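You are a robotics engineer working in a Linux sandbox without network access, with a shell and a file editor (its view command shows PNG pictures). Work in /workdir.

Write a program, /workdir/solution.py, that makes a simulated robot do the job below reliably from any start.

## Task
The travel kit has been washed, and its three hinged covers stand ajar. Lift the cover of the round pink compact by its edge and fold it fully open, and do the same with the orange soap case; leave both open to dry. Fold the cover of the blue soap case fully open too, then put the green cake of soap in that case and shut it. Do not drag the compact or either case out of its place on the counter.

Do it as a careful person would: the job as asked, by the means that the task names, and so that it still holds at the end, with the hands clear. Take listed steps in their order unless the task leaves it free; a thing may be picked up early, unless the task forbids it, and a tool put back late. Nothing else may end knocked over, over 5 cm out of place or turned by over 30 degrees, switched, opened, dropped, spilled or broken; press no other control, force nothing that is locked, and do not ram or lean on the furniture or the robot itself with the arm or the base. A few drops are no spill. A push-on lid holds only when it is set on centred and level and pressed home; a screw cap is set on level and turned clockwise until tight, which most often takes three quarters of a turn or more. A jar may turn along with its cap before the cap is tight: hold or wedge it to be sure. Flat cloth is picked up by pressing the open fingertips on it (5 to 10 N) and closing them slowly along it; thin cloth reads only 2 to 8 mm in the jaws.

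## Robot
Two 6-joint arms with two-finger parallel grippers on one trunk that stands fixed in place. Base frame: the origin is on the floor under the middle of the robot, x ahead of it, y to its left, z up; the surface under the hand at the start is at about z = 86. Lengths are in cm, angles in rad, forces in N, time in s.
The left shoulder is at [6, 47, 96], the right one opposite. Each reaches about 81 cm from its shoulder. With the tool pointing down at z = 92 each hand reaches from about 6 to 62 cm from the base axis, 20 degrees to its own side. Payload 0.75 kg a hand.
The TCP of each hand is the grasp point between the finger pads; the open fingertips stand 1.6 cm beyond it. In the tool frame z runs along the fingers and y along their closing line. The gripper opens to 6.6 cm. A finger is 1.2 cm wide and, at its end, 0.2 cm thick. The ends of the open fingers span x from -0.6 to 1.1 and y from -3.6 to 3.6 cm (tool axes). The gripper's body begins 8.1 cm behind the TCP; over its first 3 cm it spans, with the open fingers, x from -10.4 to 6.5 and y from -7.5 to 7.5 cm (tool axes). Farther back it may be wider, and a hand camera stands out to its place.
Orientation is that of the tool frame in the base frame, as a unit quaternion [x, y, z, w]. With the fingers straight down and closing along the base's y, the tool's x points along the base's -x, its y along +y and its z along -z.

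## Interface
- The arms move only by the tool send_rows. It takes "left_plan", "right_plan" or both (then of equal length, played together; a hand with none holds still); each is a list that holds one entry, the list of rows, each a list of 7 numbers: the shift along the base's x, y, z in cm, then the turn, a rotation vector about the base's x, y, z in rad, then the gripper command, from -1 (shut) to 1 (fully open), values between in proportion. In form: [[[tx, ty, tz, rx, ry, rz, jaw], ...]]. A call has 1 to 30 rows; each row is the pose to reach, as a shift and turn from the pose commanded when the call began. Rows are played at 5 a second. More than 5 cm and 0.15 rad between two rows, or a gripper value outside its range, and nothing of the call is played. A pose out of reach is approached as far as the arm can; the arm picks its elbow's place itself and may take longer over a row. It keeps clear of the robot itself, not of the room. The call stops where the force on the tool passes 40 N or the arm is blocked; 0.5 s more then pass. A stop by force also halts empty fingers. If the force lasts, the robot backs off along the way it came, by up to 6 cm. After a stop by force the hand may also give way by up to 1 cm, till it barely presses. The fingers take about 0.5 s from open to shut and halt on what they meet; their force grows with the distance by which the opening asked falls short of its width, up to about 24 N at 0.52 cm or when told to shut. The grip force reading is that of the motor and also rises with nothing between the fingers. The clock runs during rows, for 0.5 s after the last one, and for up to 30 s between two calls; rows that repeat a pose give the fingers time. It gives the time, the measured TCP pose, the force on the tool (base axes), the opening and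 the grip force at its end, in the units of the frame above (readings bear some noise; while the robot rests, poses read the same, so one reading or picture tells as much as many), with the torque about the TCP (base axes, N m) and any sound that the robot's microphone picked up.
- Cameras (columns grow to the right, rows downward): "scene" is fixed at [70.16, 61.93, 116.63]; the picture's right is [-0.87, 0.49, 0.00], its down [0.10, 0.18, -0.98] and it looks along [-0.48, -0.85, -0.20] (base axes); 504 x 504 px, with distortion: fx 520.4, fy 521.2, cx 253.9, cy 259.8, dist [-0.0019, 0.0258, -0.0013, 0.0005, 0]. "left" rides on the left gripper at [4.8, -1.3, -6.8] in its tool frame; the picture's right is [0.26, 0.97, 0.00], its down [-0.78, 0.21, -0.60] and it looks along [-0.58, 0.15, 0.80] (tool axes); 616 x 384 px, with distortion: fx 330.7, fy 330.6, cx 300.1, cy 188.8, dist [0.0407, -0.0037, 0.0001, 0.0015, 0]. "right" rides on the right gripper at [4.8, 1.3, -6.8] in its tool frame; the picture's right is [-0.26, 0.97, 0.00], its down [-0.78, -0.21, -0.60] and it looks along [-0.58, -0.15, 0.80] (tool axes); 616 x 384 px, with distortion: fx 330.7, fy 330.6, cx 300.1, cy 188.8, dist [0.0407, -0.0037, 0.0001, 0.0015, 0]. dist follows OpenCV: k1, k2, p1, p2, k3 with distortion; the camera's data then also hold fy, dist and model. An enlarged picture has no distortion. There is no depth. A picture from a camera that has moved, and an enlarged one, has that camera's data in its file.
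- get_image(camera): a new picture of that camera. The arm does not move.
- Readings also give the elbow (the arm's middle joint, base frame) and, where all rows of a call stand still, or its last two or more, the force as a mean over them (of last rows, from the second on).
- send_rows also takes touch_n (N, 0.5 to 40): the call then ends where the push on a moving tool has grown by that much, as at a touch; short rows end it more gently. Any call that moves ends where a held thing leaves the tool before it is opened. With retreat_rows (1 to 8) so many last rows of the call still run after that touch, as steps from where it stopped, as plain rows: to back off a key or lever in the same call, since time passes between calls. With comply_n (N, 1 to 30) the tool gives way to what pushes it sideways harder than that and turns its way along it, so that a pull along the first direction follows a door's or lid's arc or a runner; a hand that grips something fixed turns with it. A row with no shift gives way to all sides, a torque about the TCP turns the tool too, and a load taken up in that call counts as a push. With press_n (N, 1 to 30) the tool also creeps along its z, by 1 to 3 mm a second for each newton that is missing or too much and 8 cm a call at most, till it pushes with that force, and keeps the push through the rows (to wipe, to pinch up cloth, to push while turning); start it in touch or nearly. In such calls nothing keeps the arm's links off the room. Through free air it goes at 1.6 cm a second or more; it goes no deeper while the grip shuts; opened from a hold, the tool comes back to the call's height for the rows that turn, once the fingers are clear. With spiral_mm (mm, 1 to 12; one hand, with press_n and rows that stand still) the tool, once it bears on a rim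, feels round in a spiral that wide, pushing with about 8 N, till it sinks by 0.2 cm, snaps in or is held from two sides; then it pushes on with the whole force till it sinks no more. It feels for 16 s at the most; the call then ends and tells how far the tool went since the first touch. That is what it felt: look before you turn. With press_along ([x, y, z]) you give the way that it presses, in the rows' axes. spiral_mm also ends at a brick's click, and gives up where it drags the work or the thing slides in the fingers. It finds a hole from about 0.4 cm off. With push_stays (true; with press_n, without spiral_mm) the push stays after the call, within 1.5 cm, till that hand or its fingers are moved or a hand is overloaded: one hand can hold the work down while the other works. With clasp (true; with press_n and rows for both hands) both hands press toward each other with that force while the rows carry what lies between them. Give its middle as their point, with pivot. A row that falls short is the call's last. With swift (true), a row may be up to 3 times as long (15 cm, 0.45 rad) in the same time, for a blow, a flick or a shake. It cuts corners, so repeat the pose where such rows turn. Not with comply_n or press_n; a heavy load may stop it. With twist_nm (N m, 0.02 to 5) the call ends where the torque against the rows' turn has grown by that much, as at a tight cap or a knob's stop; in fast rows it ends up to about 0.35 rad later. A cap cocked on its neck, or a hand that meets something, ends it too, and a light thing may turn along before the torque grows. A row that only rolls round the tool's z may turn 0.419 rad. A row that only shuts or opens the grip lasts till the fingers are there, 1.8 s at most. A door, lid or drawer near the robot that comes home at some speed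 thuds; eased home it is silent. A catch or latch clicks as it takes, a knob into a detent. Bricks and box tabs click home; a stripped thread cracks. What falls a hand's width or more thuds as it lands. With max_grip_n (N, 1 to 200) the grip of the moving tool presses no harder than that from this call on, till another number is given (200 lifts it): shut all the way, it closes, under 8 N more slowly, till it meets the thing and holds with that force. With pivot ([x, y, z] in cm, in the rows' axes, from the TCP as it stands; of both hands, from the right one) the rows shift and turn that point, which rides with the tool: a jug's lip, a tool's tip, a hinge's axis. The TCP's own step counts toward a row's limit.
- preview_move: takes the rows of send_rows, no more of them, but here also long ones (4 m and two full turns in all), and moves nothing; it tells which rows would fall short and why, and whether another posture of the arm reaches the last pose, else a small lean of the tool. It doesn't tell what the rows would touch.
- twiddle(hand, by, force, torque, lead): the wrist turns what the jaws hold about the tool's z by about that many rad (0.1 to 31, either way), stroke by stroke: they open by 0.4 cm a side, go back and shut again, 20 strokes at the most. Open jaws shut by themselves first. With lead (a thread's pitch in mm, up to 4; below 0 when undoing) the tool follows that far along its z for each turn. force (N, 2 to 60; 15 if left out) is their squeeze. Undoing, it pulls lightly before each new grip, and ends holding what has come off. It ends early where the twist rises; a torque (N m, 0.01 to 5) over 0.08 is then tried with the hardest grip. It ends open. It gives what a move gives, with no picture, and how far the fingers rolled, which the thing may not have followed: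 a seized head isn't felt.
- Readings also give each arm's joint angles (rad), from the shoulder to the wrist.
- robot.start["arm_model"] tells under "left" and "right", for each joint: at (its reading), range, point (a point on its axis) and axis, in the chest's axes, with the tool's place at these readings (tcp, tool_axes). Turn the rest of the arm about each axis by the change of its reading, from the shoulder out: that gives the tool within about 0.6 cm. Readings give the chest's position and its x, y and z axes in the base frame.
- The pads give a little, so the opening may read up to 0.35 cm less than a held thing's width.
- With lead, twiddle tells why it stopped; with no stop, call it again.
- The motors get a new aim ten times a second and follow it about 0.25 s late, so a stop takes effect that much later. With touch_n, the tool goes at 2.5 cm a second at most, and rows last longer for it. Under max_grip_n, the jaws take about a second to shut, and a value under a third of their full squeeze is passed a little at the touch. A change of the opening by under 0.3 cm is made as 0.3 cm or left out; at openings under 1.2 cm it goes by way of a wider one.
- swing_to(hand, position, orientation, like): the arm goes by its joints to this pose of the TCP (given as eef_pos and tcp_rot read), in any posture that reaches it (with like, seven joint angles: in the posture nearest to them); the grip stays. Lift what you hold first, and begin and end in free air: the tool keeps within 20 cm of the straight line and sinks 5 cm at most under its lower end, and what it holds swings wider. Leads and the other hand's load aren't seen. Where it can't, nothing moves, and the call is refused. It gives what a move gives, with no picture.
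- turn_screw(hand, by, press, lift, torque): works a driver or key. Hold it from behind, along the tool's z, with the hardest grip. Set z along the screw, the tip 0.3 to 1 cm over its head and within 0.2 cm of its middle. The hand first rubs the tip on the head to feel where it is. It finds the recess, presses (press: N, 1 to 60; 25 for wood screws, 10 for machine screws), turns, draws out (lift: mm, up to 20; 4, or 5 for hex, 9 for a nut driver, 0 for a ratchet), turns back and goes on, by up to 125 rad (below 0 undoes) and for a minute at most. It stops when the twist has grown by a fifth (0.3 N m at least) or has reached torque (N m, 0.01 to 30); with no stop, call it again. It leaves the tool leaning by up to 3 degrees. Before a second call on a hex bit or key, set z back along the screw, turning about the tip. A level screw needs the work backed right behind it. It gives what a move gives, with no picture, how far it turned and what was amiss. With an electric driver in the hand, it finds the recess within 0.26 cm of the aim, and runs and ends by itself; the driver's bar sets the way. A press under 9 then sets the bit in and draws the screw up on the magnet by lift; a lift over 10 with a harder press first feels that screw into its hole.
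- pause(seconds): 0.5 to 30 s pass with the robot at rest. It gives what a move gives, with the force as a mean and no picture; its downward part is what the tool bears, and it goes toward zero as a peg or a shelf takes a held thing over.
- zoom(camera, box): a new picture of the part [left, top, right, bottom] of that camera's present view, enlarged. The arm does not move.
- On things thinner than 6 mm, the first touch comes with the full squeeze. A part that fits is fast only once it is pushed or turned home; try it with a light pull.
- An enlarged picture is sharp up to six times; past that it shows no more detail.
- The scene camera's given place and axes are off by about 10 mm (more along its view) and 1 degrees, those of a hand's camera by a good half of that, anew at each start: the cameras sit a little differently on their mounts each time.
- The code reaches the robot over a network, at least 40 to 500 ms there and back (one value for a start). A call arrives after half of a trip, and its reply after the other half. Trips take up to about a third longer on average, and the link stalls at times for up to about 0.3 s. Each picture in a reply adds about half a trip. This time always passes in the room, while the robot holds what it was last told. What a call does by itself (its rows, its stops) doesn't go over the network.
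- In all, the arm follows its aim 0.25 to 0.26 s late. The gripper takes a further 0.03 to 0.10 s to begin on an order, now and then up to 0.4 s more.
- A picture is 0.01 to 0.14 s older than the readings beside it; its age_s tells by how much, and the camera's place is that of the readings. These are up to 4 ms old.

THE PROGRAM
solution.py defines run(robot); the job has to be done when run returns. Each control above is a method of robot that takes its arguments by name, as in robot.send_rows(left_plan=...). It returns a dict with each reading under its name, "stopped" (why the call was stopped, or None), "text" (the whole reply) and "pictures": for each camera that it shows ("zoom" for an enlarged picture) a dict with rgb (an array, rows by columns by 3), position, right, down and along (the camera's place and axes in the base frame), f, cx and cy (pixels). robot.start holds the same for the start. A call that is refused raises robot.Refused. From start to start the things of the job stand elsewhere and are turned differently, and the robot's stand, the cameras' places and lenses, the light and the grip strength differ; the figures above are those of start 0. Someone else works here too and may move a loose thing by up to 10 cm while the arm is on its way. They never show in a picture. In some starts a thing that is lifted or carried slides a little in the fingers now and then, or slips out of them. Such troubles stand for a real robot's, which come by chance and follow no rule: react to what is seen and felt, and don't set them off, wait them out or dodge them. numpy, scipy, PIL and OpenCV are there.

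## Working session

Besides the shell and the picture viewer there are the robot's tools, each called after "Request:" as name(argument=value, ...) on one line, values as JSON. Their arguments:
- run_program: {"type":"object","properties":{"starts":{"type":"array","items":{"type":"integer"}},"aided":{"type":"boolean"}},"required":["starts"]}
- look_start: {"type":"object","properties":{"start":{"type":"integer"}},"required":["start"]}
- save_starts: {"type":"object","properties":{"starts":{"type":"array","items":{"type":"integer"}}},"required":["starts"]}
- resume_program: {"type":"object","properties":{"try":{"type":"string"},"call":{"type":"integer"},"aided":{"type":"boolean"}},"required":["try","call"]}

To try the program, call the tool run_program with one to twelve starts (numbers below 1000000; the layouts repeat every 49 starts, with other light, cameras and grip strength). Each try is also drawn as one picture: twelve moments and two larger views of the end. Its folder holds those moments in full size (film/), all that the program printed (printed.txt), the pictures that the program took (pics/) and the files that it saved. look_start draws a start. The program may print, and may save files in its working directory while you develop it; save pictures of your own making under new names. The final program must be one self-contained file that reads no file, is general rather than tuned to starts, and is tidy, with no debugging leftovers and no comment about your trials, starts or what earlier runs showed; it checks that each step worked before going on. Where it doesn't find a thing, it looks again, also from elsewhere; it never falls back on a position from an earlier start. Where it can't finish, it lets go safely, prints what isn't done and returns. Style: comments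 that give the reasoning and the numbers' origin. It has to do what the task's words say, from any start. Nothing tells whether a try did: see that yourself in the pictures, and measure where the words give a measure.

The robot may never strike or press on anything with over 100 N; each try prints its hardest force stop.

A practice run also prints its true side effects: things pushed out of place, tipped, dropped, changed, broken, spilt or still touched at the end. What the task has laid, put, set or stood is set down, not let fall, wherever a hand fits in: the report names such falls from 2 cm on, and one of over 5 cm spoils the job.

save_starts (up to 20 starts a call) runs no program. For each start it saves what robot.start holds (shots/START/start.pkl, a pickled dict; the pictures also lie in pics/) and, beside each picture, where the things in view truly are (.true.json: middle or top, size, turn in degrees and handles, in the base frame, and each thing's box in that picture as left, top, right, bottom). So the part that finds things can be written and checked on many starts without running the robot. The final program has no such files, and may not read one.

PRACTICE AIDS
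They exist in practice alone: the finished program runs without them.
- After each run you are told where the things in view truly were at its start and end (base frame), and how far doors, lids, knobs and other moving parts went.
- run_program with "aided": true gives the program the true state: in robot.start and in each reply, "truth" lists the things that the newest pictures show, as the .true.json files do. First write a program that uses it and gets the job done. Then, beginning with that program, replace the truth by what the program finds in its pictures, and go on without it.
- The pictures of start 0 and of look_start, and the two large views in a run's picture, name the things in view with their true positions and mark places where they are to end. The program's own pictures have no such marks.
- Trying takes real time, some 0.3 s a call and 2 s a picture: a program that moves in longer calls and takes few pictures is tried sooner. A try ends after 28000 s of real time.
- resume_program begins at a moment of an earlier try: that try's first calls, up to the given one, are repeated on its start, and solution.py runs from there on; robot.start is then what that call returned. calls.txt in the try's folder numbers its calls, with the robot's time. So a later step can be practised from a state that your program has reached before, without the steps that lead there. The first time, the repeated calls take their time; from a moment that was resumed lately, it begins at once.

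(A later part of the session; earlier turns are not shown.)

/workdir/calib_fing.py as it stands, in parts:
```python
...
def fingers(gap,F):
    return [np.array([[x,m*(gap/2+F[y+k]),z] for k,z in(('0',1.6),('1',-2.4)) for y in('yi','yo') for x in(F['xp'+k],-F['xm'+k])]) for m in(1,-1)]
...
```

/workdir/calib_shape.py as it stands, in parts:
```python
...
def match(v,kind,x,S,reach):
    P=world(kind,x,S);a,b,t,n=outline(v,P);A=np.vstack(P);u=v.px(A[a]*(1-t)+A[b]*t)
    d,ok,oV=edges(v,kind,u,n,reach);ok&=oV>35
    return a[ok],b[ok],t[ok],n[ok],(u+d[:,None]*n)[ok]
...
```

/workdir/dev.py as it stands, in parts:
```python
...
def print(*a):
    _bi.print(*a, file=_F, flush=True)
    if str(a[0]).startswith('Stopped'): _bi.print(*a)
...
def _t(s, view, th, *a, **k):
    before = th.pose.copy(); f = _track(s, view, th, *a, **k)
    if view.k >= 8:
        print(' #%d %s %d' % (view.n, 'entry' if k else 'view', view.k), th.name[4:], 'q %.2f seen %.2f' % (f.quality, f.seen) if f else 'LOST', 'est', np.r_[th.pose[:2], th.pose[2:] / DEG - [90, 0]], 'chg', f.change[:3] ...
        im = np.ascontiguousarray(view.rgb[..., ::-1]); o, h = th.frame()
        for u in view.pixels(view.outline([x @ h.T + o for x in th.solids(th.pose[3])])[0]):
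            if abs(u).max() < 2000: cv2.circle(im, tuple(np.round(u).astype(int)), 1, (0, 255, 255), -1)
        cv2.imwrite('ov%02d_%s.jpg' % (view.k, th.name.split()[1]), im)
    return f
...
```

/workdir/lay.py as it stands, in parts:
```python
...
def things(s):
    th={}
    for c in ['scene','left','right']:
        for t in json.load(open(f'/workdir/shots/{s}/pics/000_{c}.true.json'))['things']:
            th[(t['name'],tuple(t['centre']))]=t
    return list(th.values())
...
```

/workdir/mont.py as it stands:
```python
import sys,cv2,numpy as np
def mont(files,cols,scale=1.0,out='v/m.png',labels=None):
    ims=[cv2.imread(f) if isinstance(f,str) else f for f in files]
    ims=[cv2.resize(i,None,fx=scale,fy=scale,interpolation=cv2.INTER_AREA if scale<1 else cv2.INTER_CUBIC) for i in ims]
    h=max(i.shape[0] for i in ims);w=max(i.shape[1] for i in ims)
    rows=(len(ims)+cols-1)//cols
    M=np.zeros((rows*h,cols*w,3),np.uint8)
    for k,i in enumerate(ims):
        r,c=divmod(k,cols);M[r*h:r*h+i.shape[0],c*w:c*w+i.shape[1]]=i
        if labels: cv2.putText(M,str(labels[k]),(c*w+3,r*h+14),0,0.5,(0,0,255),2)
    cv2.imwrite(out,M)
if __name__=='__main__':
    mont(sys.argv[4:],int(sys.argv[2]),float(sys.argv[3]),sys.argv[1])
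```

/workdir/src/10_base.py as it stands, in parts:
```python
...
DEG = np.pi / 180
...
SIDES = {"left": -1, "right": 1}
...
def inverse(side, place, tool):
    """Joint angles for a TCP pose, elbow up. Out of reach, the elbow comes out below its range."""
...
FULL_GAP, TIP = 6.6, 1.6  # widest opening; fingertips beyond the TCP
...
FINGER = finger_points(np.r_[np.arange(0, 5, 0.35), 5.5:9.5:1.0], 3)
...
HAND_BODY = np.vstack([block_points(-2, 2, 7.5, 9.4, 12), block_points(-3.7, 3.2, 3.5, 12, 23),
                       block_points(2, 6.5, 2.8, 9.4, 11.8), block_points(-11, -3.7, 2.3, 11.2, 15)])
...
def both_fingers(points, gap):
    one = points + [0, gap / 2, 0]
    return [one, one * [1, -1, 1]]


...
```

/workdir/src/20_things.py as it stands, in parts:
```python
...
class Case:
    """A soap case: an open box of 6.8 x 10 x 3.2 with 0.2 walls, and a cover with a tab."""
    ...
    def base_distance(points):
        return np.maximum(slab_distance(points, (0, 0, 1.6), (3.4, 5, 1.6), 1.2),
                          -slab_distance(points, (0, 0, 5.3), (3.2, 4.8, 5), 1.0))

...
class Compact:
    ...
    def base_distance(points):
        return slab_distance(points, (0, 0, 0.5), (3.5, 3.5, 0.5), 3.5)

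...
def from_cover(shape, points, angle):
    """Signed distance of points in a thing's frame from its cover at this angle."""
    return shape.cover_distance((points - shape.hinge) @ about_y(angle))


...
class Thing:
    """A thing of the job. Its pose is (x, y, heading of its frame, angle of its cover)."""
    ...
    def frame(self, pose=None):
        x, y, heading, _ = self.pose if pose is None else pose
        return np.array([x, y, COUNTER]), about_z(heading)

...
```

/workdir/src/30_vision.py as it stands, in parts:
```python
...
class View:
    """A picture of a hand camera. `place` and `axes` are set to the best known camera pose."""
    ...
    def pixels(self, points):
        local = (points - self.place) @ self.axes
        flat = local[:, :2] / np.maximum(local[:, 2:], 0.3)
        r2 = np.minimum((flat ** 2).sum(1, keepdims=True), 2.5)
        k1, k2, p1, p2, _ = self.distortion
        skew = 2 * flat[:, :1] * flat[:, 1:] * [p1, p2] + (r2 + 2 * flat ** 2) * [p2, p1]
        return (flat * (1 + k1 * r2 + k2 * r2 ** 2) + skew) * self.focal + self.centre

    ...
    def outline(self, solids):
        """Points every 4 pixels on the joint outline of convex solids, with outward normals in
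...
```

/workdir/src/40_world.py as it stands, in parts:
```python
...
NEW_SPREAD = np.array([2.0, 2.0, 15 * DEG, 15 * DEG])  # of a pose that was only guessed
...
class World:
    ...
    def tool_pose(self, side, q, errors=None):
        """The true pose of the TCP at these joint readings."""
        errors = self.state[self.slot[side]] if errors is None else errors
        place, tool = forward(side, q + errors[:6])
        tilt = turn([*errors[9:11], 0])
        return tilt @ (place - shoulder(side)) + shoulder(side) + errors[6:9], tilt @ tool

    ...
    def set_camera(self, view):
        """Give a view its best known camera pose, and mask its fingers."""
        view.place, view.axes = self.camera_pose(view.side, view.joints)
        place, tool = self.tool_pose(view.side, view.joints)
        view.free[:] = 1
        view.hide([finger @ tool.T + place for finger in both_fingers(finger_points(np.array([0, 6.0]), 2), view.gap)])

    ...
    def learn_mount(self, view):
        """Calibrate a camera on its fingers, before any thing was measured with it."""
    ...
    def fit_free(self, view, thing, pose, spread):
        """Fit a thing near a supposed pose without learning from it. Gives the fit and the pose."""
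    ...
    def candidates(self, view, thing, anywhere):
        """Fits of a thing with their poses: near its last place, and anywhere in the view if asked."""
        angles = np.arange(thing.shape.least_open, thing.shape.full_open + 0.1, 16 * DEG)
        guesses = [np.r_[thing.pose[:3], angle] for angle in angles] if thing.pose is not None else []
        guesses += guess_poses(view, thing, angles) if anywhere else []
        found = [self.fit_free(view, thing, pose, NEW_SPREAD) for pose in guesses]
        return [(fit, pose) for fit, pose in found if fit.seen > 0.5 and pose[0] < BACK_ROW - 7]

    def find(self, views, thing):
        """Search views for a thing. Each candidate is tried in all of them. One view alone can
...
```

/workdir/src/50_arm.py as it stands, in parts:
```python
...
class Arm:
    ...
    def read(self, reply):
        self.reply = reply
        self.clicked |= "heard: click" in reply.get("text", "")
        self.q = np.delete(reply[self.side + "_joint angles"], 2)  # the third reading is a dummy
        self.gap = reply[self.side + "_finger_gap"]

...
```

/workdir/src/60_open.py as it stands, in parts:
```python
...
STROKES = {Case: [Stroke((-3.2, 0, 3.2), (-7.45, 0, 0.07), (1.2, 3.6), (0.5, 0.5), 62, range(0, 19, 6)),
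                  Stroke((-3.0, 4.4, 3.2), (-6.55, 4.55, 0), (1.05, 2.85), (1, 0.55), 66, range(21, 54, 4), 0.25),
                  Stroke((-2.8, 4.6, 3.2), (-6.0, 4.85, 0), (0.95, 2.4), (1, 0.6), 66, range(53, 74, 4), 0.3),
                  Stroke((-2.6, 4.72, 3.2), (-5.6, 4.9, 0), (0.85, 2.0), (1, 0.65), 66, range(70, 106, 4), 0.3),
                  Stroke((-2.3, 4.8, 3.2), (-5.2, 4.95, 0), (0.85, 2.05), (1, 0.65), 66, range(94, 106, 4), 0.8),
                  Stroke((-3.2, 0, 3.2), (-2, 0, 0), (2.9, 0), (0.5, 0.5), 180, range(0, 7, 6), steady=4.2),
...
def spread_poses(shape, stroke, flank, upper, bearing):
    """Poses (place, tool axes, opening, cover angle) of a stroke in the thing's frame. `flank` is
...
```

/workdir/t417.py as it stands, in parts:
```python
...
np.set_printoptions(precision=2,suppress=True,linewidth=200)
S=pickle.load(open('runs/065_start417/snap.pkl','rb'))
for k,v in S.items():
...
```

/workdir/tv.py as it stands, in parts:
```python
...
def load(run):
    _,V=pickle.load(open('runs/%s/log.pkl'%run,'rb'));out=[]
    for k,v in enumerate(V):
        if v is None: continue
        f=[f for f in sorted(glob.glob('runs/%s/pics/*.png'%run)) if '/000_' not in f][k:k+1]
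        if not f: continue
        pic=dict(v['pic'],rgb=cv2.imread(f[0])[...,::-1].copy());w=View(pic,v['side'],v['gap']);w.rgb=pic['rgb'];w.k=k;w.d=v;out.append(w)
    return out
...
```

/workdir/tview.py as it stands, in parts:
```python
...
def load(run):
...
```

View /workdir/v/m.png

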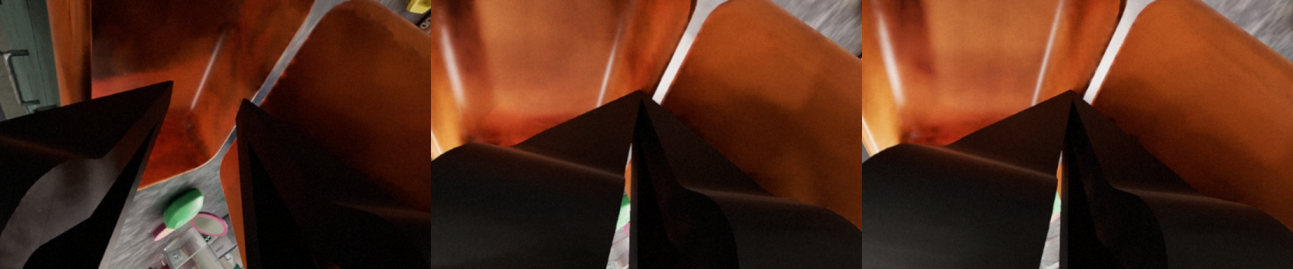

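```bash
cd /workdir
cat > tfront.py <<'E'
import glob,re,sys
for f in sorted(glob.glob('runs/0[3-9][0-9]_*/dev.log')):
    n=int(f[5:8])
    if n<37: continue
    L=open(f).read().split('\n')
    for i,l in enumerate(L):
        m=re.match(r'plan (\w+) case (\w+) \[(.*)\]',l)
        if not m: continue
        v=[float(x) for x in m[3].split()]
        idx=int(v[0])+(1 if n<51 and v[0]>=4 else 0)
        if idx not in (5,6): continue
        rows=[]
        for k in L[i+1:i+30]:
            if k.startswith('plan'): break
            r=re.match(r'#(\d+) e\[(.*?)\] gap (\S+)/(\S+) F\[(.*?)\] g\d+ (.*?)\|',k)
            if r and 1<float(r[4])<6.55:
                t=r[6].split()
                if len(t)==6: rows.append((r[3],r[4],int(float(t[4])),int(float(t[5]))))
        print(f[5:17],m[1][:2],m[2][0],idx,int(v[3]),'bend %.1f'%v[4],' '.join('%s:%d:%d'%(a,c,d) for a,b,c,d in rows[2:-1]))
E
python3 tfront.py | awk '{print}' | cut -c1-120 | tail -75
```

```text
037_start169 or l 5 6 bend 2.1 
037_start170 or l 5 0 bend 1.7 
037_start170 bl l 6 28 bend 1.1 
037_start171 or l 5 0 bend 1.9 
037_start172 or l 5 6 bend 1.7 
037_start173 or l 5 6 bend 1.6 
037_start173 bl l 6 42 bend 0.7 
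037_start174 or l 5 6 bend 2.0 
037_start174 bl l 6 28 bend 1.0 
037_start177 or l 6 21 bend 1.8 
037_start178 or l 5 6 bend 2.0 
037_start178 bl l 6 56 bend 1.0 
038_start167 or l 5 6 bend 1.4 1.6:0:61 1.5:0:61 1.6:3:61 5.3:0:108 5.7:0:121 6.1:2:130
038_start180 or l 5 0 bend 1.5 2.0:0:60 1.9:0:60 1.9:2:60 5.3:0:119 5.8:1:130 5.9:4:130
038_start181 or l 5 6 bend 2.0 2.0:0:61 1.9:0:61 2.0:0:61 5.4:0:118 5.7:0:130 5.9:3:130
038_start182 or l 6 14 bend 1.8 2.8:0:68 2.7:0:68 2.8:6:68 5.3:1:130 5.6:1:130 5.9:3:130
038_start182 bl l 6 56 bend 0.9 1.7:0:66 1.6:0:66 1.7:1:66 5.2:0:130 5.5:0:130 5.9:2:130
038_start183 or l 5 6 bend 1.4 1.6:0:61 1.5:0:61 1.6:0:61 5.3:0:114 5.7:0:128 6.0:2:130
038_start184 or l 6 14 bend 1.9 2.1:0:66 2.0:0:66 2.1:6:66 5.4:1:130 5.6:1:130 5.9:3:130
038_start184 bl r 6 42 bend 1.3 2.0:0:66 1.9:0:66 2.0:0:66 5.2:0:130 5.6:1:130 5.9:2:130
038_start186 or l 5 6 bend 1.8 2.0:0:60 1.9:0:60 2.0:1:60 5.4:0:120 5.8:1:130 5.9:4:130
038_start187 or l 5 6 bend 1.6 2.0:0:61 1.9:0:61 2.0:3:61 5.3:0:115 5.8:0:130 5.9:3:130
038_start188 or l 5 0 bend 1.7 2.0:0:62 2.0:0:62 2.0:1:62 5.4:0:120 5.7:1:130 5.8:5:130
038_start188 bl r 6 21 bend 1.0 1.6:0:62 1.5:0:62 1.5:0:62 5.3:0:123 5.7:1:130 6.0:3:130
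038_start191 or l 5 0 bend 1.8 1.7:0:58 1.5:0:58 1.6:1:58 5.3:0:111 5.8:0:127 5.9:3:130
038_start191 bl l 6 28 bend 0.8 2.0:0:65 1.9:0:65 1.9:0:65 5.2:0:114 5.6:0:129 5.7:2:130
038_start192 or l 5 0 bend 1.3 2.0:0:61 1.9:0:61 1.9:0:61 5.3:0:122 5.7:1:130 6.0:3:130
038_start192 bl r 6 35 bend 0.8 1.7:0:61 1.7:0:61 1.6:0:61 1.6:2:61 5.2:0:115 5.7:0:130 5.9:2:130
038_start193 or l 5 6 bend 1.9 2.0:0:62 1.9:0:62 1.9:0:62 5.3:0:122 5.8:1:130 6.0:3:130
046_start158 or l 5 6 bend 1.5 1.6:0:61 1.5:0:61 1.6:0:61 4.3:0:81 4.6:0:94 5.0:0:103
046_start158 bl r 6 56 bend 1.1 1.7:0:64 1.6:0:64 1.6:3:64 5.1:1:117 5.5:0:130 5.8:2:130
046_start158 or l 5 6 bend 1.6 4.3:0:103 4.2:0:103 4.2:3:103 5.4:0:117 5.8:0:130 5.9:3:130
046_start164 or l 5 6 bend 1.9 1.7:0:61 1.6:0:61 1.6:1:61 5.3:0:118 5.8:0:130 6.0:3:130
046_start168 or l 5 6 bend 1.7 1.7:0:60 1.6:0:60 1.6:2:60 5.4:0:117 5.7:0:130 5.8:3:130
046_start168 bl l 6 28 bend 0.6 2.0:0:65 2.0:0:65 2.0:0:65 1.8:0:65 1.8:0:65 5.2:0:124 5.6:1:130 5.9:2:130
046_start175 or l 5 0 bend 1.7 2.1:0:60 1.9:0:60 2.0:1:60 5.3:0:116 5.7:0:130 5.8:4:130
046_start176 or l 5 6 bend 1.6 1.7:0:60 1.6:0:60 1.7:2:60 4.3:0:74 4.6:0:85 4.9:0:94
046_start176 bl r 6 35 bend 0.4 1.7:0:62 1.7:0:62 1.6:0:62 1.7:2:62 5.1:0:116 5.5:0:130 5.8:1:130
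046_start179 or l 5 6 bend 1.9 1.7:0:60 1.5:0:60 1.6:3:60 5.3:0:116 5.8:0:130 5.9:3:130
046_start189 or l 5 0 bend 1.5 2.0:0:62 1.9:0:62 1.9:0:62 5.3:0:126 5.6:2:130 5.8:5:130
046_start189 bl l 6 28 bend 0.5 1.6:0:60 1.5:0:60 1.5:0:60 5.2:0:123 5.6:1:130 5.7:4:130
046_start190 or l 5 0 bend 1.9 2.0:0:60 1.9:0:60 2.0:0:60 5.3:0:115 5.7:0:130 5.8:3:130
046_start194 or l 5 6 bend 1.7 1.7:0:61 1.6:0:61 1.6:2:61 5.3:0:115 5.7:0:129 5.8:3:130
046_start195 or l 5 0 bend 1.8 2.1:0:60 2.0:0:60 2.0:1:60 5.4:0:115 5.7:0:130 5.9:3:130
049_start218 or l 5 6 bend 2.0 2.0:0:61 1.9:0:61 2.0:1:61 5.3:0:116 5.7:0:130 5.9:3:130
049_start222 or l 5 0 bend 1.7 1.6:0:57 1.5:0:57 1.6:0:57 5.3:0:120 5.7:1:130 5.9:3:130
049_start222 bl l 6 42 bend 0.7 1.7:0:64 1.7:0:64 1.6:0:64 1.6:0:64 5.2:1:130 5.5:0:130 5.8:1:130
049_start225 or l 5 6 bend 1.6 2.0:0:60 1.9:0:60 2.0:2:60 4.3:0:81 4.6:0:92 4.9:0:102
049_start225 bl r 6 28 bend 0.3 1.3:0:61 1.2:0:61 1.2:1:61 5.2:0:111 5.5:0:127 5.8:1:130
049_start225 or l 5 0 bend 1.5 4.3:0:103 4.2:0:103 4.1:0:103 5.3:0:115 5.7:0:128 5.8:3:130
049_start226 or l 6 14 bend 1.7 2.4:0:66 2.3:0:66 2.4:0:66 5.3:0:126 5.6:2:130 6.0:3:130
049_start232 or l 5 6 bend 1.6 2.0:0:60 1.9:0:60 2.0:1:60 5.3:0:120 5.7:1:130 5.8:5:130
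049_start234 or l 5 6 bend 1.8 1.6:0:59 1.5:0:59 1.5:1:59 5.3:0:119 5.8:0:130 5.8:4:130
049_start236 or l 5 6 bend 1.6 2.0:0:61 1.9:0:61 2.0:0:61 5.3:0:119 5.8:1:130 5.9:4:130
049_start239 or l 5 0 bend 1.9 2.1:0:60 2.0:0:60 2.1:0:60 5.3:0:118 5.8:1:130 5.8:4:130
049_start243 or l 5 6 bend 1.7 2.0:0:61 1.9:0:61 2.0:0:61 5.3:0:116 5.7:0:130 5.8:3:130
049_start244 or l 5 0 bend 1.8 2.1:0:60 2.0:0:60 2.0:1:60 5.3:0:113 5.7:0:130 5.8:3:130
051_start265 or l 5 0 bend 1.5 1.7:0:61 1.6:0:61 1.6:1:61 5.3:0:118 5.7:1:130 5.8:4:130
051_start278 or l 5 0 bend 1.5 2.0:0:61 1.9:0:61 2.0:1:61 5.3:0:120 5.7:1:130 5.8:4:130
051_start281 or l 5 0 bend 1.5 2.0:0:61 1.9:0:61 1.9:0:61 5.4:0:127 5.7:1:130 5.9:4:130
051_start283 or l 5 6 bend 1.8 2.0:0:61 1.9:0:61 1.9:1:61 5.3:0:120 5.7:0:130 5.9:3:130
051_start285 or l 5 0 bend 1.7 2.0:0:60 1.9:0:60 2.0:2:60 5.4:0:118 5.7:0:130 5.8:4:130
051_start288 or l 5 6 bend 1.9 2.0:0:61 1.9:0:61 1.9:1:61 5.3:0:124 5.8:2:130 5.9:5:130
051_start293 or l 5 0 bend 1.8 2.1:0:60 2.0:0:60 2.0:2:60 5.4:0:113 5.7:0:127 5.9:2:130
051_start342 or l 5 0 bend 1.8 2.1:0:60 1.9:0:60 2.0:3:60 5.3:0:117 5.7:0:130 5.8:4:130
056_start327 or l 5 0 bend 1.5 1.3:0:57 1.1:0:57 1.2:1:57 5.3:0:118 5.7:0:130 5.8:4:130
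059_start357 or l 5 0 bend 1.8 2.4:0:64 2.3:0:64 2.4:0:64 5.4:0:116 5.8:0:130 5.9:3:130
059_start358 or l 5 6 bend 2.0 2.5:0:61 2.3:0:61 2.4:3:61 5.3:0:123 5.7:1:130 5.8:5:130
059_start364 or l 5 6 bend 1.7 1.6:0:61 1.4:0:61 1.5:3:61 5.3:0:117 5.7:0:130 5.8:4:130
059_start364 bl l 6 28 bend 0.6 2.8:0:69 2.7:0:69 2.8:0:69 5.2:0:126 5.6:1:130 5.9:3:130
059_start371 or l 5 6 bend 1.6 2.4:0:60 2.3:0:60 2.3:2:60 5.3:0:113 5.8:0:128 5.9:2:130
059_start376 or l 5 0 bend 1.5 2.0:0:60 1.9:0:60 2.0:0:60 5.3:0:117 5.7:0:130 5.8:4:130
059_start382 or l 5 0 bend 1.7 2.0:0:61 1.9:0:61 2.0:0:61 5.3:0:119 5.7:1:130 5.8:4:130
065_start427 or l 6 14 bend 1.8 2.8:0:69 2.7:0:69 2.8:4:69 5.3:0:130 5.6:1:130 5.8:3:130
065_start427 bl l 6 56 bend 0.9 2.0:0:67 2.0:0:67 1.9:0:67 2.0:6:67 5.1:0:127 5.4:0:130 5.8:1:130
```

```bash
cd /workdir && cat > tfront2.py <<'E'
import glob,sys,numpy as np
exec(''.join(open(f).read() for f in sorted(glob.glob('src/*.py'))))
np.set_printoptions(precision=2,suppress=True,linewidth=200)
def show(st,b,flank=1,upper=1):
    P=spread_poses(Case,st,flank,upper,b*DEG)
    print(st[:4],b,'lean %.0f'%(np.arccos(-P[-1][1][2,2])/DEG),'lean0 %.0f'%(np.arccos(-P[3][1][2,2])/DEG))
    for place,tool,op,ang in P[3:]:
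        F=[f@tool.T+place for f in both_fingers(FINGER,op)]
        U,Lo=F[upper<0],F[upper>0]
        tips=U[np.argsort(-(U-place)@tool[:,2])[:6]]
        print('  op %.2f ang %3.0f'%(op,ang/DEG),'upper tip',tips.mean(0),'lowest %.2f'%tips[:,2].min(),'to base %.2f'%Case.base_distance(U).min(),'lower tip',Lo[np.argsort(-(Lo-place)@tool[:,2])[:6]].mean(0))
if __name__=='__main__':
    show(STROKES[Case][5],0); show(STROKES[Case][6],14)
E
python3 tfront2.py
```

```text
((-3.2, 0, 3.2), (-2, 0, 0), (2.9, 0), (0.5, 0.5)) 0 lean 29 lean0 45
  op 2.05 ang  56 upper tip [1.43 0.04 3.7 ] lowest 3.65 to base 1.00 lower tip [-0.14  0.09  2.14]
  op 2.42 ang  59 upper tip [1.7  0.04 3.96] lowest 3.91 to base 1.00 lower tip [-0.14  0.09  2.14]
  op 2.79 ang  62 upper tip [1.96 0.03 4.23] lowest 4.17 to base 1.00 lower tip [-0.14  0.09  2.14]
  op 3.16 ang  65 upper tip [2.23 0.02 4.49] lowest 4.43 to base 1.23 lower tip [-0.14  0.09  2.14]
  op 3.54 ang  68 upper tip [2.49 0.01 4.75] lowest 4.70 to base 1.50 lower tip [-0.14  0.09  2.14]
  op 3.91 ang  71 upper tip [2.76 0.01 5.01] lowest 4.96 to base 1.76 lower tip [-0.14  0.09  2.14]
  op 4.28 ang  81 upper tip [3.04 0.   5.23] lowest 5.18 to base 1.98 lower tip [-0.15  0.09  2.12]
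  op 4.66 ang  91 upper tip [3.38 0.   5.26] lowest 5.21 to base 2.01 lower tip [-0.19  0.09  2.01]
  op 5.03 ang 101 upper tip [3.75 0.   5.22] lowest 5.17 to base 1.99 lower tip [-0.24  0.09  1.89]
  op 5.40 ang 113 upper tip [4.14 0.   5.1 ] lowest 5.05 to base 1.97 lower tip [-0.31  0.09  1.75]
  op 5.77 ang 127 upper tip [4.55 0.   4.86] lowest 4.82 to base 1.95 lower tip [-0.4   0.09  1.58]
  op 6.15 ang 145 upper tip [4.98 0.   4.42] lowest 4.38 to base 1.92 lower tip [-0.54  0.09  1.36]
((-3.2, 1.2, 3.2), (-2, 0, 0), (2.9, 0), (1, 0.5)) 14 lean 30 lean0 44
  op 2.04 ang  58 upper tip [ 1.38 -0.22  3.79] lowest 3.64 to base 1.00 lower tip [-0.26 -0.45  2.32]
  op 2.41 ang  61 upper tip [ 1.65 -0.19  4.03] lowest 3.89 to base 1.00 lower tip [-0.26 -0.45  2.32]
  op 2.78 ang  64 upper tip [ 1.93 -0.15  4.28] lowest 4.14 to base 1.00 lower tip [-0.26 -0.45  2.32]
  op 3.15 ang  67 upper tip [ 2.2  -0.11  4.52] lowest 4.38 to base 1.18 lower tip [-0.26 -0.45  2.32]
  op 3.52 ang  70 upper tip [ 2.47 -0.08  4.77] lowest 4.63 to base 1.43 lower tip [-0.26 -0.45  2.32]
  op 3.89 ang  73 upper tip [ 2.75 -0.04  5.01] lowest 4.87 to base 1.67 lower tip [-0.26 -0.45  2.32]
  op 4.26 ang  81 upper tip [ 3.03 -0.01  5.23] lowest 5.09 to base 1.89 lower tip [-0.26 -0.45  2.3 ]
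  op 4.63 ang  91 upper tip [ 3.37 -0.01  5.26] lowest 5.12 to base 1.92 lower tip [-0.3  -0.45  2.2 ]
  op 5.00 ang 101 upper tip [ 3.73 -0.01  5.22] lowest 5.09 to base 1.91 lower tip [-0.34 -0.46  2.08]
  op 5.36 ang 113 upper tip [ 4.11 -0.01  5.11] lowest 4.98 to base 1.90 lower tip [-0.4  -0.46  1.94]
  op 5.73 ang 127 upper tip [ 4.52 -0.01  4.88] lowest 4.76 to base 1.89 lower tip [-0.48 -0.46  1.78]
  op 6.10 ang 144 upper tip [ 4.95 -0.    4.46] lowest 4.34 to base 1.88 lower tip [-0.6  -0.46  1.57]
```

```bash
cd /workdir && cat > tfront3.py <<'E'
import pickle,glob,sys,numpy as np
exec(''.join(open(f).read() for f in sorted(glob.glob('src/*.py'))))
np.set_printoptions(precision=2,suppress=True,linewidth=200)
def study(run,lo,hi,k,upper,extra=()):
    LOG,V=pickle.load(open('runs/%s/log.pkl'%run,'rb'))
    v=[v for v in V if v and v['n']>hi][0]   # state after the entry picture
    W=World(); W.state=v['state']
    for t,p in zip(W.things,v['poses']): t.pose=p
    # poses were reset after the stroke: base pose is kept
    th=W.things[k]; o,h=th.frame()
    rows=[(r[0],r[1],r[2],r[4],r[8]) for r in LOG if lo<=r[0]<=hi]
    for n,side,aim,q,F in rows:
        pa,ta=W.tool_pose(side,aim); p,t=W.tool_pose(side,q)
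        print(n,'aim',(pa-o)@h,'is',(p-o)@h,'z-axis',t[:,2]@h,'F',np.array(F)@h)
    for pos,quat,gap in extra:
        q=inverse(side,np.array(pos),Rotation.from_quat(quat).as_matrix()); p,t=W.tool_pose(side,q)
        print('fail: is',(p-o)@h,t[:,2]@h,'upper tip',(p+t@[0.2,upper*(gap/2+.1),1.6]-o)@h)
study('065_start427',73,81,1,1,[([22.7, 9.03, 89.7],[0.622, 0.703, 0.172, 0.3],2.78),([23.33, 8.92, 90.06],[0.633, 0.709, 0.146, 0.274],4.08)])
for p in spread_poses(Case,STROKES[Case][6],1,1,14*DEG)[5:]: print(p[0],p[1][:,2],round(p[2],2))
E
python3 tfront3.py
```

```text
73 aim [-1.25  0.06  5.72] is [-1.08  0.24  5.76] z-axis [ 0.67 -0.17 -0.72] F [-1.3  9.4  2.5]
74 aim [-0.25 -0.21  4.64] is [-0.3  -0.11  4.64] z-axis [ 0.67 -0.18 -0.72] F [-3.1  9.2  4. ]
75 aim [-0.36  0.1   3.59] is [-0.23 -0.13  4.36] z-axis [ 0.67 -0.18 -0.72] F [ 0.1 -3.1 15.1]
76 aim [-0.36  0.1   3.66] is [-0.32 -0.07  4.34] z-axis [ 0.67 -0.17 -0.72] F [-2.3 -2.1 -2.3]
78 aim [0.81 0.18 3.97] is [0.96 0.04 4.67] z-axis [ 0.58 -0.17 -0.8 ] F [-0.6 -0.5 -2.4]
79 aim [1.04 0.19 3.82] is [ 1.13 -0.06  4.76] z-axis [ 0.53 -0.17 -0.83] F [-3.2  1.6 -0.9]
80 aim [1.29 0.2  3.56] is [ 1.53 -0.3   4.8 ] z-axis [ 0.47 -0.17 -0.86] F [-6.5  8.4 16.8]
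81 aim [ 1.42 -0.16  4.4 ] is [ 1.51 -0.33  4.76] z-axis [ 0.47 -0.17 -0.87] F [ 0.4  0.2 -6.8]
fail: is [-0.32 -0.03  4.3 ] [ 0.67 -0.16 -0.72] upper tip [1.86 0.07 4.08]
fail: is [ 0.39 -0.01  4.61] [ 0.61 -0.16 -0.77] upper tip [3.07 0.13 4.63]
[-0.25 -0.21  4.49] [ 0.67 -0.18 -0.72] 2.78
[-0.11 -0.19  4.61] [ 0.67 -0.18 -0.72] 3.15
[ 0.03 -0.17  4.73] [ 0.67 -0.18 -0.72] 3.52
[ 0.16 -0.15  4.86] [ 0.67 -0.18 -0.72] 3.89
[ 0.31 -0.14  4.96] [ 0.67 -0.18 -0.72] 4.26
[ 0.5  -0.14  4.96] [ 0.64 -0.17 -0.75] 4.63
[ 0.71 -0.15  4.92] [ 0.61 -0.17 -0.77] 5.0
[ 0.93 -0.15  4.84] [ 0.58 -0.17 -0.8 ] 5.36
[ 1.16 -0.16  4.7 ] [ 0.53 -0.17 -0.83] 5.73
[ 1.42 -0.16  4.44] [ 0.47 -0.17 -0.87] 6.1
```

```bash
cd /workdir && cat tearly2.py | head -40; echo ----; cat exp.py | head -40; echo ----; cat ed.py; nproc
```

```text
from troom import *
def plan(J,th,goal):
    c,best=weigh(J.arms,th,opening_choices(th,goal))
    if best is None: return c,'NONE'
    arm,lk,poses=best
    P=np.array([arm.joints(p,t) for p,t,_,_ in th.placed(poses)])
    r=np.min([arm.room([P[k]],poses[k][2],[th]) for k in range(len(P))],0)
    i=exec_info[id(poses[1][0])]
    return c,'c%.1f %s S%d b%d room %.1f/%.1f/%.1f e%.2f end %.0f'%(c,arm.side[0],i[0],i[3],*r,P[:,2].min()-CRANK,poses[-1][3]/DEG)
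for s in range(int(sys.argv[1]),49,2):
    J,W=setup(s);t=time.time();now=plan(J,W.blue,HALF_OPEN)
    W.compact.pose[3]=125*DEG;W.orange.pose[3]=W.free_angle(W.orange)
    late=plan(J,W.blue,HALF_OPEN)
    if late[0]>2.5: print('L%d %s late: %s | early: %s  (%.0fs)'%(s,'EARLY' if late[0]>now[0]+5 else '     ',late[1],now[1],time.time()-t),flush=True)
----
def run(robot):
    try:
        J = _restore(robot); W = J.world
        _CUR[:] = [W.blue]; W.things.remove(W.soap)
        for home in ([53.5, 11.8], [50.0, 9.0]):
            J.blue_home = np.r_[home, COUNTER]
            J.put_blue_back(); _CUR[:] = [W.blue]
            print('DONE', home, W.blue.pose)
        J.rest()
    except GiveUp as e: print('Stopped', e)
    finally: _save()
----
def sub(f,a,b):
    s=open('src/'+f).read();assert s.count(a)==1,(f,a,s.count(a));open('src/'+f,'w').write(s.replace(a,b))
2
```

```bash
cd /workdir && cat > tfront4.py <<'E'
from tfront2 import *
def brief(st,b):
    P=spread_poses(Case,st,1,1,b*DEG); out=[]
    for place,tool,op,ang in P:
        F=[f@tool.T+place for f in both_fingers(FINGER,op)]; U,Lo=F
        tip=U[np.argsort(-(U-place)@tool[:,2])[:6]]
        d=from_cover(Case,U,ang); c=U[d.argmin()]
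        out.append('%.1f:%d/z%.1f/b%.1f/l%d'%(op,ang/DEG,tip[:,2].min(),TIP-(c-place)@tool[:,2],np.arccos(-tool[2,2])/DEG))
    body=min((HAND_BODY@t.T+p)[:,2].min() for p,t,_,_ in P)
    lt=Lo[np.argsort(-(Lo-place)@tool[:,2])[:6]].mean(0)
    print(st.lifted[0],st.backs,st.steady,b,'body %.1f'%body,'lowtip',lt[[0,2]],' '.join(out[3::1]))
S=STROKES[Case][5]
for r,back,steady in ((2,2.9,4.2),(2.5,2.9,4.2),(2.5,2.9,3.6),(2.6,3.1,3.8),(2.5,2.9,3.0),(2.8,3.4,3.4),(3,3.7,3.0)):
    brief(S._replace(lifted=(-r,0,0),backs=(back,0),steady=steady),0)
E
python3 tfront4.py
```

```text
-2 (2.9, 0) 4.2 0 body 3.6 lowtip [-0.54  1.36] 2.0:56/z3.6/b4.9/l44 2.4:59/z3.9/b4.9/l44 2.8:62/z4.2/b4.6/l44 3.2:65/z4.4/b4.6/l44 3.5:68/z4.7/b4.5/l44 3.9:71/z5.0/b0.0/l44 4.3:80/z5.2/b-0.0/l44 4.7:90/z5.2/b-0.0/l42 5.0:101/z5.2/b-0.0/l39 5.4:113/z5.1/b0.0/l37 5.8:126/z4.8/b0.0/l33 6.1:145/z4.4/b0.0/l28
-2.5 (2.9, 0) 4.2 0 body 2.9 lowtip [-0.51  1.41] 2.1:54/z4.0/b4.6/l49 2.4:57/z4.3/b4.6/l49 2.8:59/z4.6/b4.2/l49 3.2:63/z4.9/b4.2/l49 3.6:65/z5.1/b3.9/l49 3.9:71/z5.4/b0.0/l49 4.3:79/z5.7/b0.0/l48 4.7:87/z5.7/b0.0/l46 5.1:95/z5.7/b-0.0/l44 5.4:105/z5.6/b-0.0/l41 5.8:115/z5.5/b-0.0/l38 6.2:127/z5.2/b0.0/l34 6.6:142/z4.8/b0.0/l30
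-2.5 (2.9, 0) 3.6 0 body 2.5 lowtip [-0.51  1.41] 2.1:52/z4.2/b4.9/l51 2.4:55/z4.5/b4.2/l51 2.8:58/z4.8/b3.8/l51 3.2:61/z5.1/b3.8/l51 3.6:64/z5.4/b0.0/l51 3.9:71/z5.6/b0.0/l50 4.3:79/z5.7/b0.0/l48 4.7:87/z5.7/b0.0/l46 5.1:95/z5.7/b-0.0/l44 5.4:105/z5.6/b-0.0/l41 5.8:115/z5.5/b-0.0/l38 6.2:127/z5.2/b0.0/l34 6.6:142/z4.8/b0.0/l30
-2.6 (3.1, 0) 3.8 0 body 2.2 lowtip [-0.27  1.37] 2.0:53/z4.3/b4.9/l53 2.4:56/z4.6/b4.2/l53 2.8:58/z4.9/b3.8/l53 3.2:61/z5.1/b3.8/l53 3.5:67/z5.4/b0.0/l53 3.9:74/z5.7/b0.0/l52 4.3:81/z5.8/b0.0/l50 4.6:89/z5.8/b-0.0/l48 5.0:97/z5.8/b0.0/l45 5.4:106/z5.7/b-0.0/l42 5.7:116/z5.5/b-0.0/l39 6.1:127/z5.3/b-0.0/l36 6.5:141/z4.8/b-0.0/l31
-2.5 (2.9, 0) 3.0 0 body 2.1 lowtip [-0.51  1.41] 2.1:51/z4.4/b4.2/l54 2.4:54/z4.7/b3.8/l54 2.8:57/z5.0/b3.8/l54 3.2:60/z5.3/b3.8/l53 3.6:63/z5.4/b0.0/l52 3.9:71/z5.6/b0.0/l50 4.3:79/z5.7/b0.0/l48 4.7:87/z5.7/b0.0/l46 5.1:95/z5.7/b-0.0/l44 5.4:105/z5.6/b-0.0/l41 5.8:115/z5.5/b-0.0/l38 6.2:127/z5.2/b0.0/l34 6.6:142/z4.8/b0.0/l30
-2.8 (3.4, 0) 3.4 0 body 1.4 lowtip [0.09 1.33] 2.0:52/z4.6/b3.9/l58 2.4:55/z5.0/b3.9/l58 2.8:58/z5.3/b0.0/l58 3.1:65/z5.6/b0.0/l58 3.5:72/z5.8/b-0.0/l58 3.8:78/z5.9/b-0.0/l55 4.2:85/z6.0/b0.0/l53 4.6:92/z6.0/b0.0/l51 4.9:99/z6.0/b0.0/l48 5.3:108/z5.9/b-0.0/l45 5.7:117/z5.7/b0.0/l42 6.0:127/z5.4/b0.0/l38 6.4:140/z5.0/b-0.0/l34
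-3 (3.7, 0) 3.0 0 body 0.6 lowtip [0.46 1.32] 2.1:53/z5.1/b0.0/l63 2.5:60/z5.5/b0.0/l63 2.8:67/z5.8/b0.0/l63 3.2:72/z6.0/b0.0/l62 3.6:78/z6.1/b0.0/l60 4.0:85/z6.2/b0.0/l57 4.4:92/z6.2/b0.0/l54 4.8:99/z6.1/b0.0/l51 5.1:107/z6.0/b-0.0/l48 5.5:116/z5.9/b0.0/l45 5.9:127/z5.6/b-0.0/l41 6.3:139/z5.2/b0.0/l36
```

```bash
cd /workdir
cat > tsurvey.py <<'E'
import pickle,glob,sys,json,numpy as np,cv2
exec(''.join(open(f).read() for f in sorted(glob.glob('src/*.py'))))
np.set_printoptions(precision=2,suppress=True,linewidth=200)
def load(run,n=8):
    vs=[]
    for f in sorted(glob.glob('runs/%s/pics/*.png'%run)):
        if '/000_' in f: continue
        p=json.load(open(f[:-3]+'json')); p['rgb']=cv2.imread(f)[...,::-1].copy(); side='left' if 'left' in f else 'right'
        v=View(p,side,FULL_GAP); v.rgb=p['rgb']; vs.append(v)
        if len(vs)==n: break
    return vs
if __name__=='__main__':
    vs=load('065_start417'); W=World()
    for v in vs: W.set_camera(v)
    for s in SIDES: print(s,[W.learn_mount(v) for v in vs if v.side==s][:1])
    W=World()
    for v in vs: W.set_camera(v)
    for s in SIDES: any(W.learn_mount(v) for v in vs if v.side==s)
    W.find(vs,W.compact)
    for v in vs: W.set_camera(v)
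    for k,v in enumerate(vs):
        for fit,p in sorted(W.candidates(v,W.orange,True),key=lambda c:-c[0].quality)[:3]:
            if fit.quality>.4: print(k,'q %.2f seen %.2f'%(fit.quality,fit.seen),np.r_[p[:2],p[2:]/DEG])
    ims=[]
    for name,pose in (('wrong',[34.74,18.83,179.6*DEG,4*DEG]),('right',[34.8,18.85,0,30*DEG])):
        F=[W.fit_free(v,W.orange,np.array(pose),NEW_SPREAD/2)[0] for v in vs]
        print(name,[(round(f.quality,2),round(f.seen,2)) for f in F],sum(f.length*f.seen*(f.quality-.45) for f in F if f.seen>.5))
        for v,f in list(zip(vs,F))[:4]:
            im=np.ascontiguousarray(v.rgb[...,::-1]); U=v.pixels(v.outline(f.solids)[0])
            for u in U[::2]: cv2.circle(im,tuple(np.round(u).astype(int)),0,(0,255,255),-1)
            c=np.clip(U.mean(0).astype(int),70,[546,314]); ims.append(im[c[1]-70:c[1]+70,c[0]-70:c[0]+70])
    from mont import mont; mont(ims,4,2)
E
python3 tsurvey.py
```

```text
left [False]
right [False]
0 q 0.75 seen 0.87 [ 33.45  17.52 181.89  -0.07]
0 q 0.63 seen 0.78 [33.5  17.6   1.76 -0.61]
0 q 0.61 seen 0.79 [33.68 17.9   1.48 32.59]
2 q 0.52 seen 0.65 [ 30.09  21.1  182.27  67.95]
2 q 0.52 seen 0.79 [29.58 20.36  2.33 -0.12]
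2 q 0.51 seen 0.68 [ 30.2   20.54 182.12 112.  ]
3 q 0.60 seen 1.00 [ 33.17  19.31 181.53   0.  ]
3 q 0.57 seen 1.00 [33.18 19.29  1.61  0.  ]
3 q 0.55 seen 1.00 [33.3  19.28  1.7  33.37]
6 q 0.96 seen 1.00 [33.92 19.71  0.39 29.69]
6 q 0.95 seen 1.00 [33.85 19.76  0.48 30.05]
6 q 0.95 seen 1.00 [33.79 19.79  0.63 30.36]
wrong [(np.float64(0.43), np.float64(0.79)), (np.float64(0.17), np.float64(0.82)), (np.float64(0.36), np.float64(1.0)), (np.float64(0.37), np.float64(1.0)), (0.0, 0.0), (0.0, 0.0), (np.float64(0.74), np.float64(1.0)), (np.float64(0.68), np.float64(0.41))] -1.470654641720671
right [(np.float64(0.36), np.float64(0.79)), (np.float64(0.17), np.float64(0.81)), (np.float64(0.32), np.float64(1.0)), (np.float64(0.35), np.float64(1.0)), (0.0, 0.0), (0.0, 0.0), (np.float64(0.96), np.float64(1.0)), (np.float64(0.93), np.float64(0.39))] 0.8633629342655418
```

View /workdir/v/m.png

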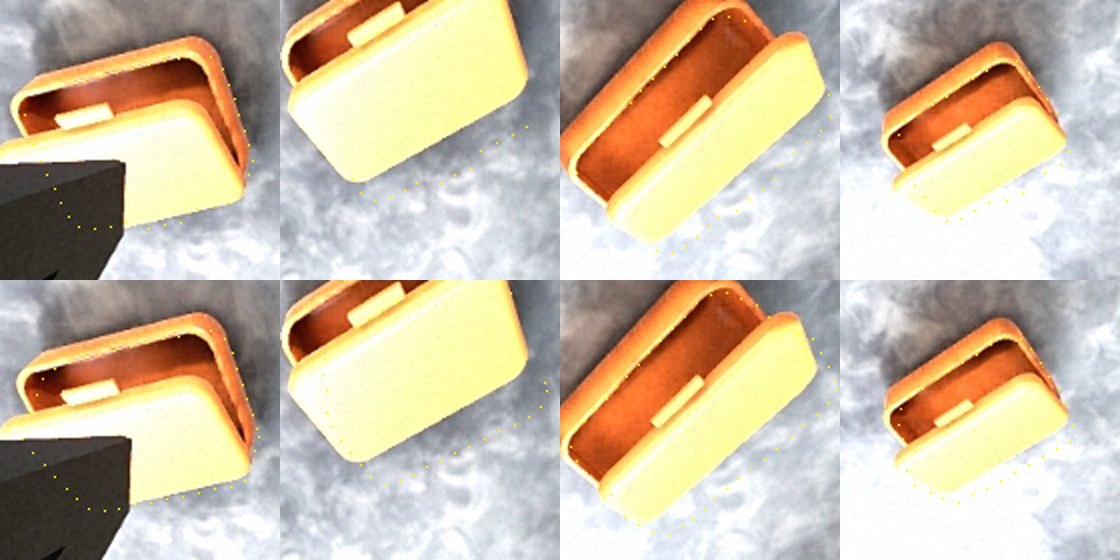

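```bash
cd /workdir; P=runs/065_start417/pics; python3 mont.py v/m.png 2 0.8 $P/008_left.png $P/010_left.png $P/012_left.png $P/021_right.png; cat > texp.py <<'E'
import glob,cv2,numpy as np,re
R={}
for f in glob.glob('runs/*/pics/000_[lr]*.png')+glob.glob('shots/*/pics/000_[lr]*.png'):
    s=int(re.search(r'(?:start|shots/)(\d+)',f)[1]); side='L' if 'left' in f else 'R'
    if (s,side) in R: continue
    im=cv2.imread(f)[:250,150:470].reshape(-1,3); top=im.max(1); g=im[(top-im.min(1)<0.3*top)&(top>15)]
    R[s,side]=(np.median(top),(top>250).mean(),np.median(g/g.mean(1,keepdims=True),0)[::-1])
L=sorted(R,key=lambda k:R[k][0])
print(len(L)); 
for k in L[:8]+L[-14:]: print(k,R[k][0],'clip %.2f'%R[k][1],np.round(R[k][2],2),end=' | ')
print(); print(np.percentile([R[k][0] for k in L],[5,25,50,75,95]),R[417,'L'])
E
python3 texp.py
```

```text
386
(427, 'L') 78.0 clip 0.00 [1.01 0.99 1.  ] | (46, 'L') 82.0 clip 0.00 [1.01 0.99 1.  ] | (279, 'L') 83.0 clip 0.00 [1.02 1.   0.98] | (4, 'L') 86.0 clip 0.00 [0.99 1.   1.01] | (8, 'L') 88.0 clip 0.00 [0.95 1.   1.04] | (17, 'L') 89.0 clip 0.00 [0.97 0.99 1.04] | (440, 'L') 90.0 clip 0.00 [0.98 1.   1.02] | (411, 'L') 91.0 clip 0.00 [0.93 0.99 1.07] | (127, 'R') 175.0 clip 0.00 [0.98 0.99 1.04] | (41, 'R') 175.0 clip 0.18 [1.01 1.01 0.97] | (44, 'R') 175.0 clip 0.11 [0.99 1.   1.  ] | (49, 'R') 176.0 clip 0.01 [0.99 1.01 1.  ] | (327, 'R') 177.0 clip 0.00 [0.95 1.   1.05] | (36, 'R') 177.0 clip 0.06 [0.97 1.   1.03] | (106, 'R') 178.0 clip 0.01 [1.03 1.   0.97] | (27, 'R') 179.0 clip 0.07 [1.03 1.01 0.96] | (78, 'L') 180.0 clip 0.14 [0.95 1.01 1.04] | (397, 'R') 182.0 clip 0.00 [1.   1.01 0.99] | (409, 'R') 184.0 clip 0.04 [0.96 1.   1.04] | (421, 'L') 199.0 clip 0.19 [0.98 1.   1.02] | (417, 'L') 201.0 clip 0.27 [0.98 1.   1.03] |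 (421, 'R') 236.0 clip 0.42 [0.99 1.   1.01] | 
[ 97.25 114.   128.   146.   169.  ] (np.float64(201.0), np.float64(0.268625), array([0.97647059, 0.99586777, 1.02822581]))
```

View /workdir/v/m.png

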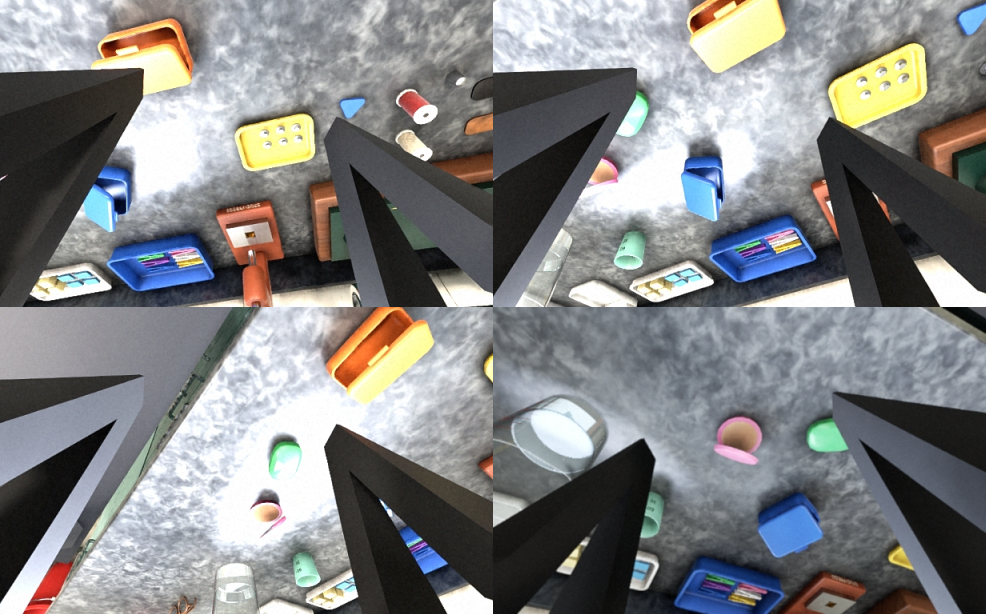

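```bash
cd /workdir && cat > thue.py <<'E'
from tsurvey import *
vs=load('062_start421',200); print(len(vs))
H=np.zeros(36);H0=np.zeros(36)
for v in vs:
    c=(v.rgb.max(2)>248)&(v.saturation>0.1)
    H+=np.histogram(v.hue[c]%360,36,(0,360))[0]; H0+=np.histogram(v.hue[~c&(v.saturation>.1)]%360,36,(0,360))[0]
print(' '.join('%d:%d/%d'%(10*k,h/1000,h0/1000) for k,(h,h0) in enumerate(zip(H,H0)) if h>1500))
from mont import mont
mont([np.ascontiguousarray(vs[k].rgb[...,::-1]) for k in np.linspace(5,len(vs)-1,12).astype(int)],4,0.5)
E
python3 thue.py
```

```text
69
10:13/761 20:109/385 30:111/132 40:77/195 50:152/54 60:1/20 130:79/102 140:78/40 150:28/63 160:11/21 170:10/8 180:15/7 190:33/24 200:68/45 210:98/232 220:19/740 310:10/1 320:11/3 330:8/19 340:1/31
```

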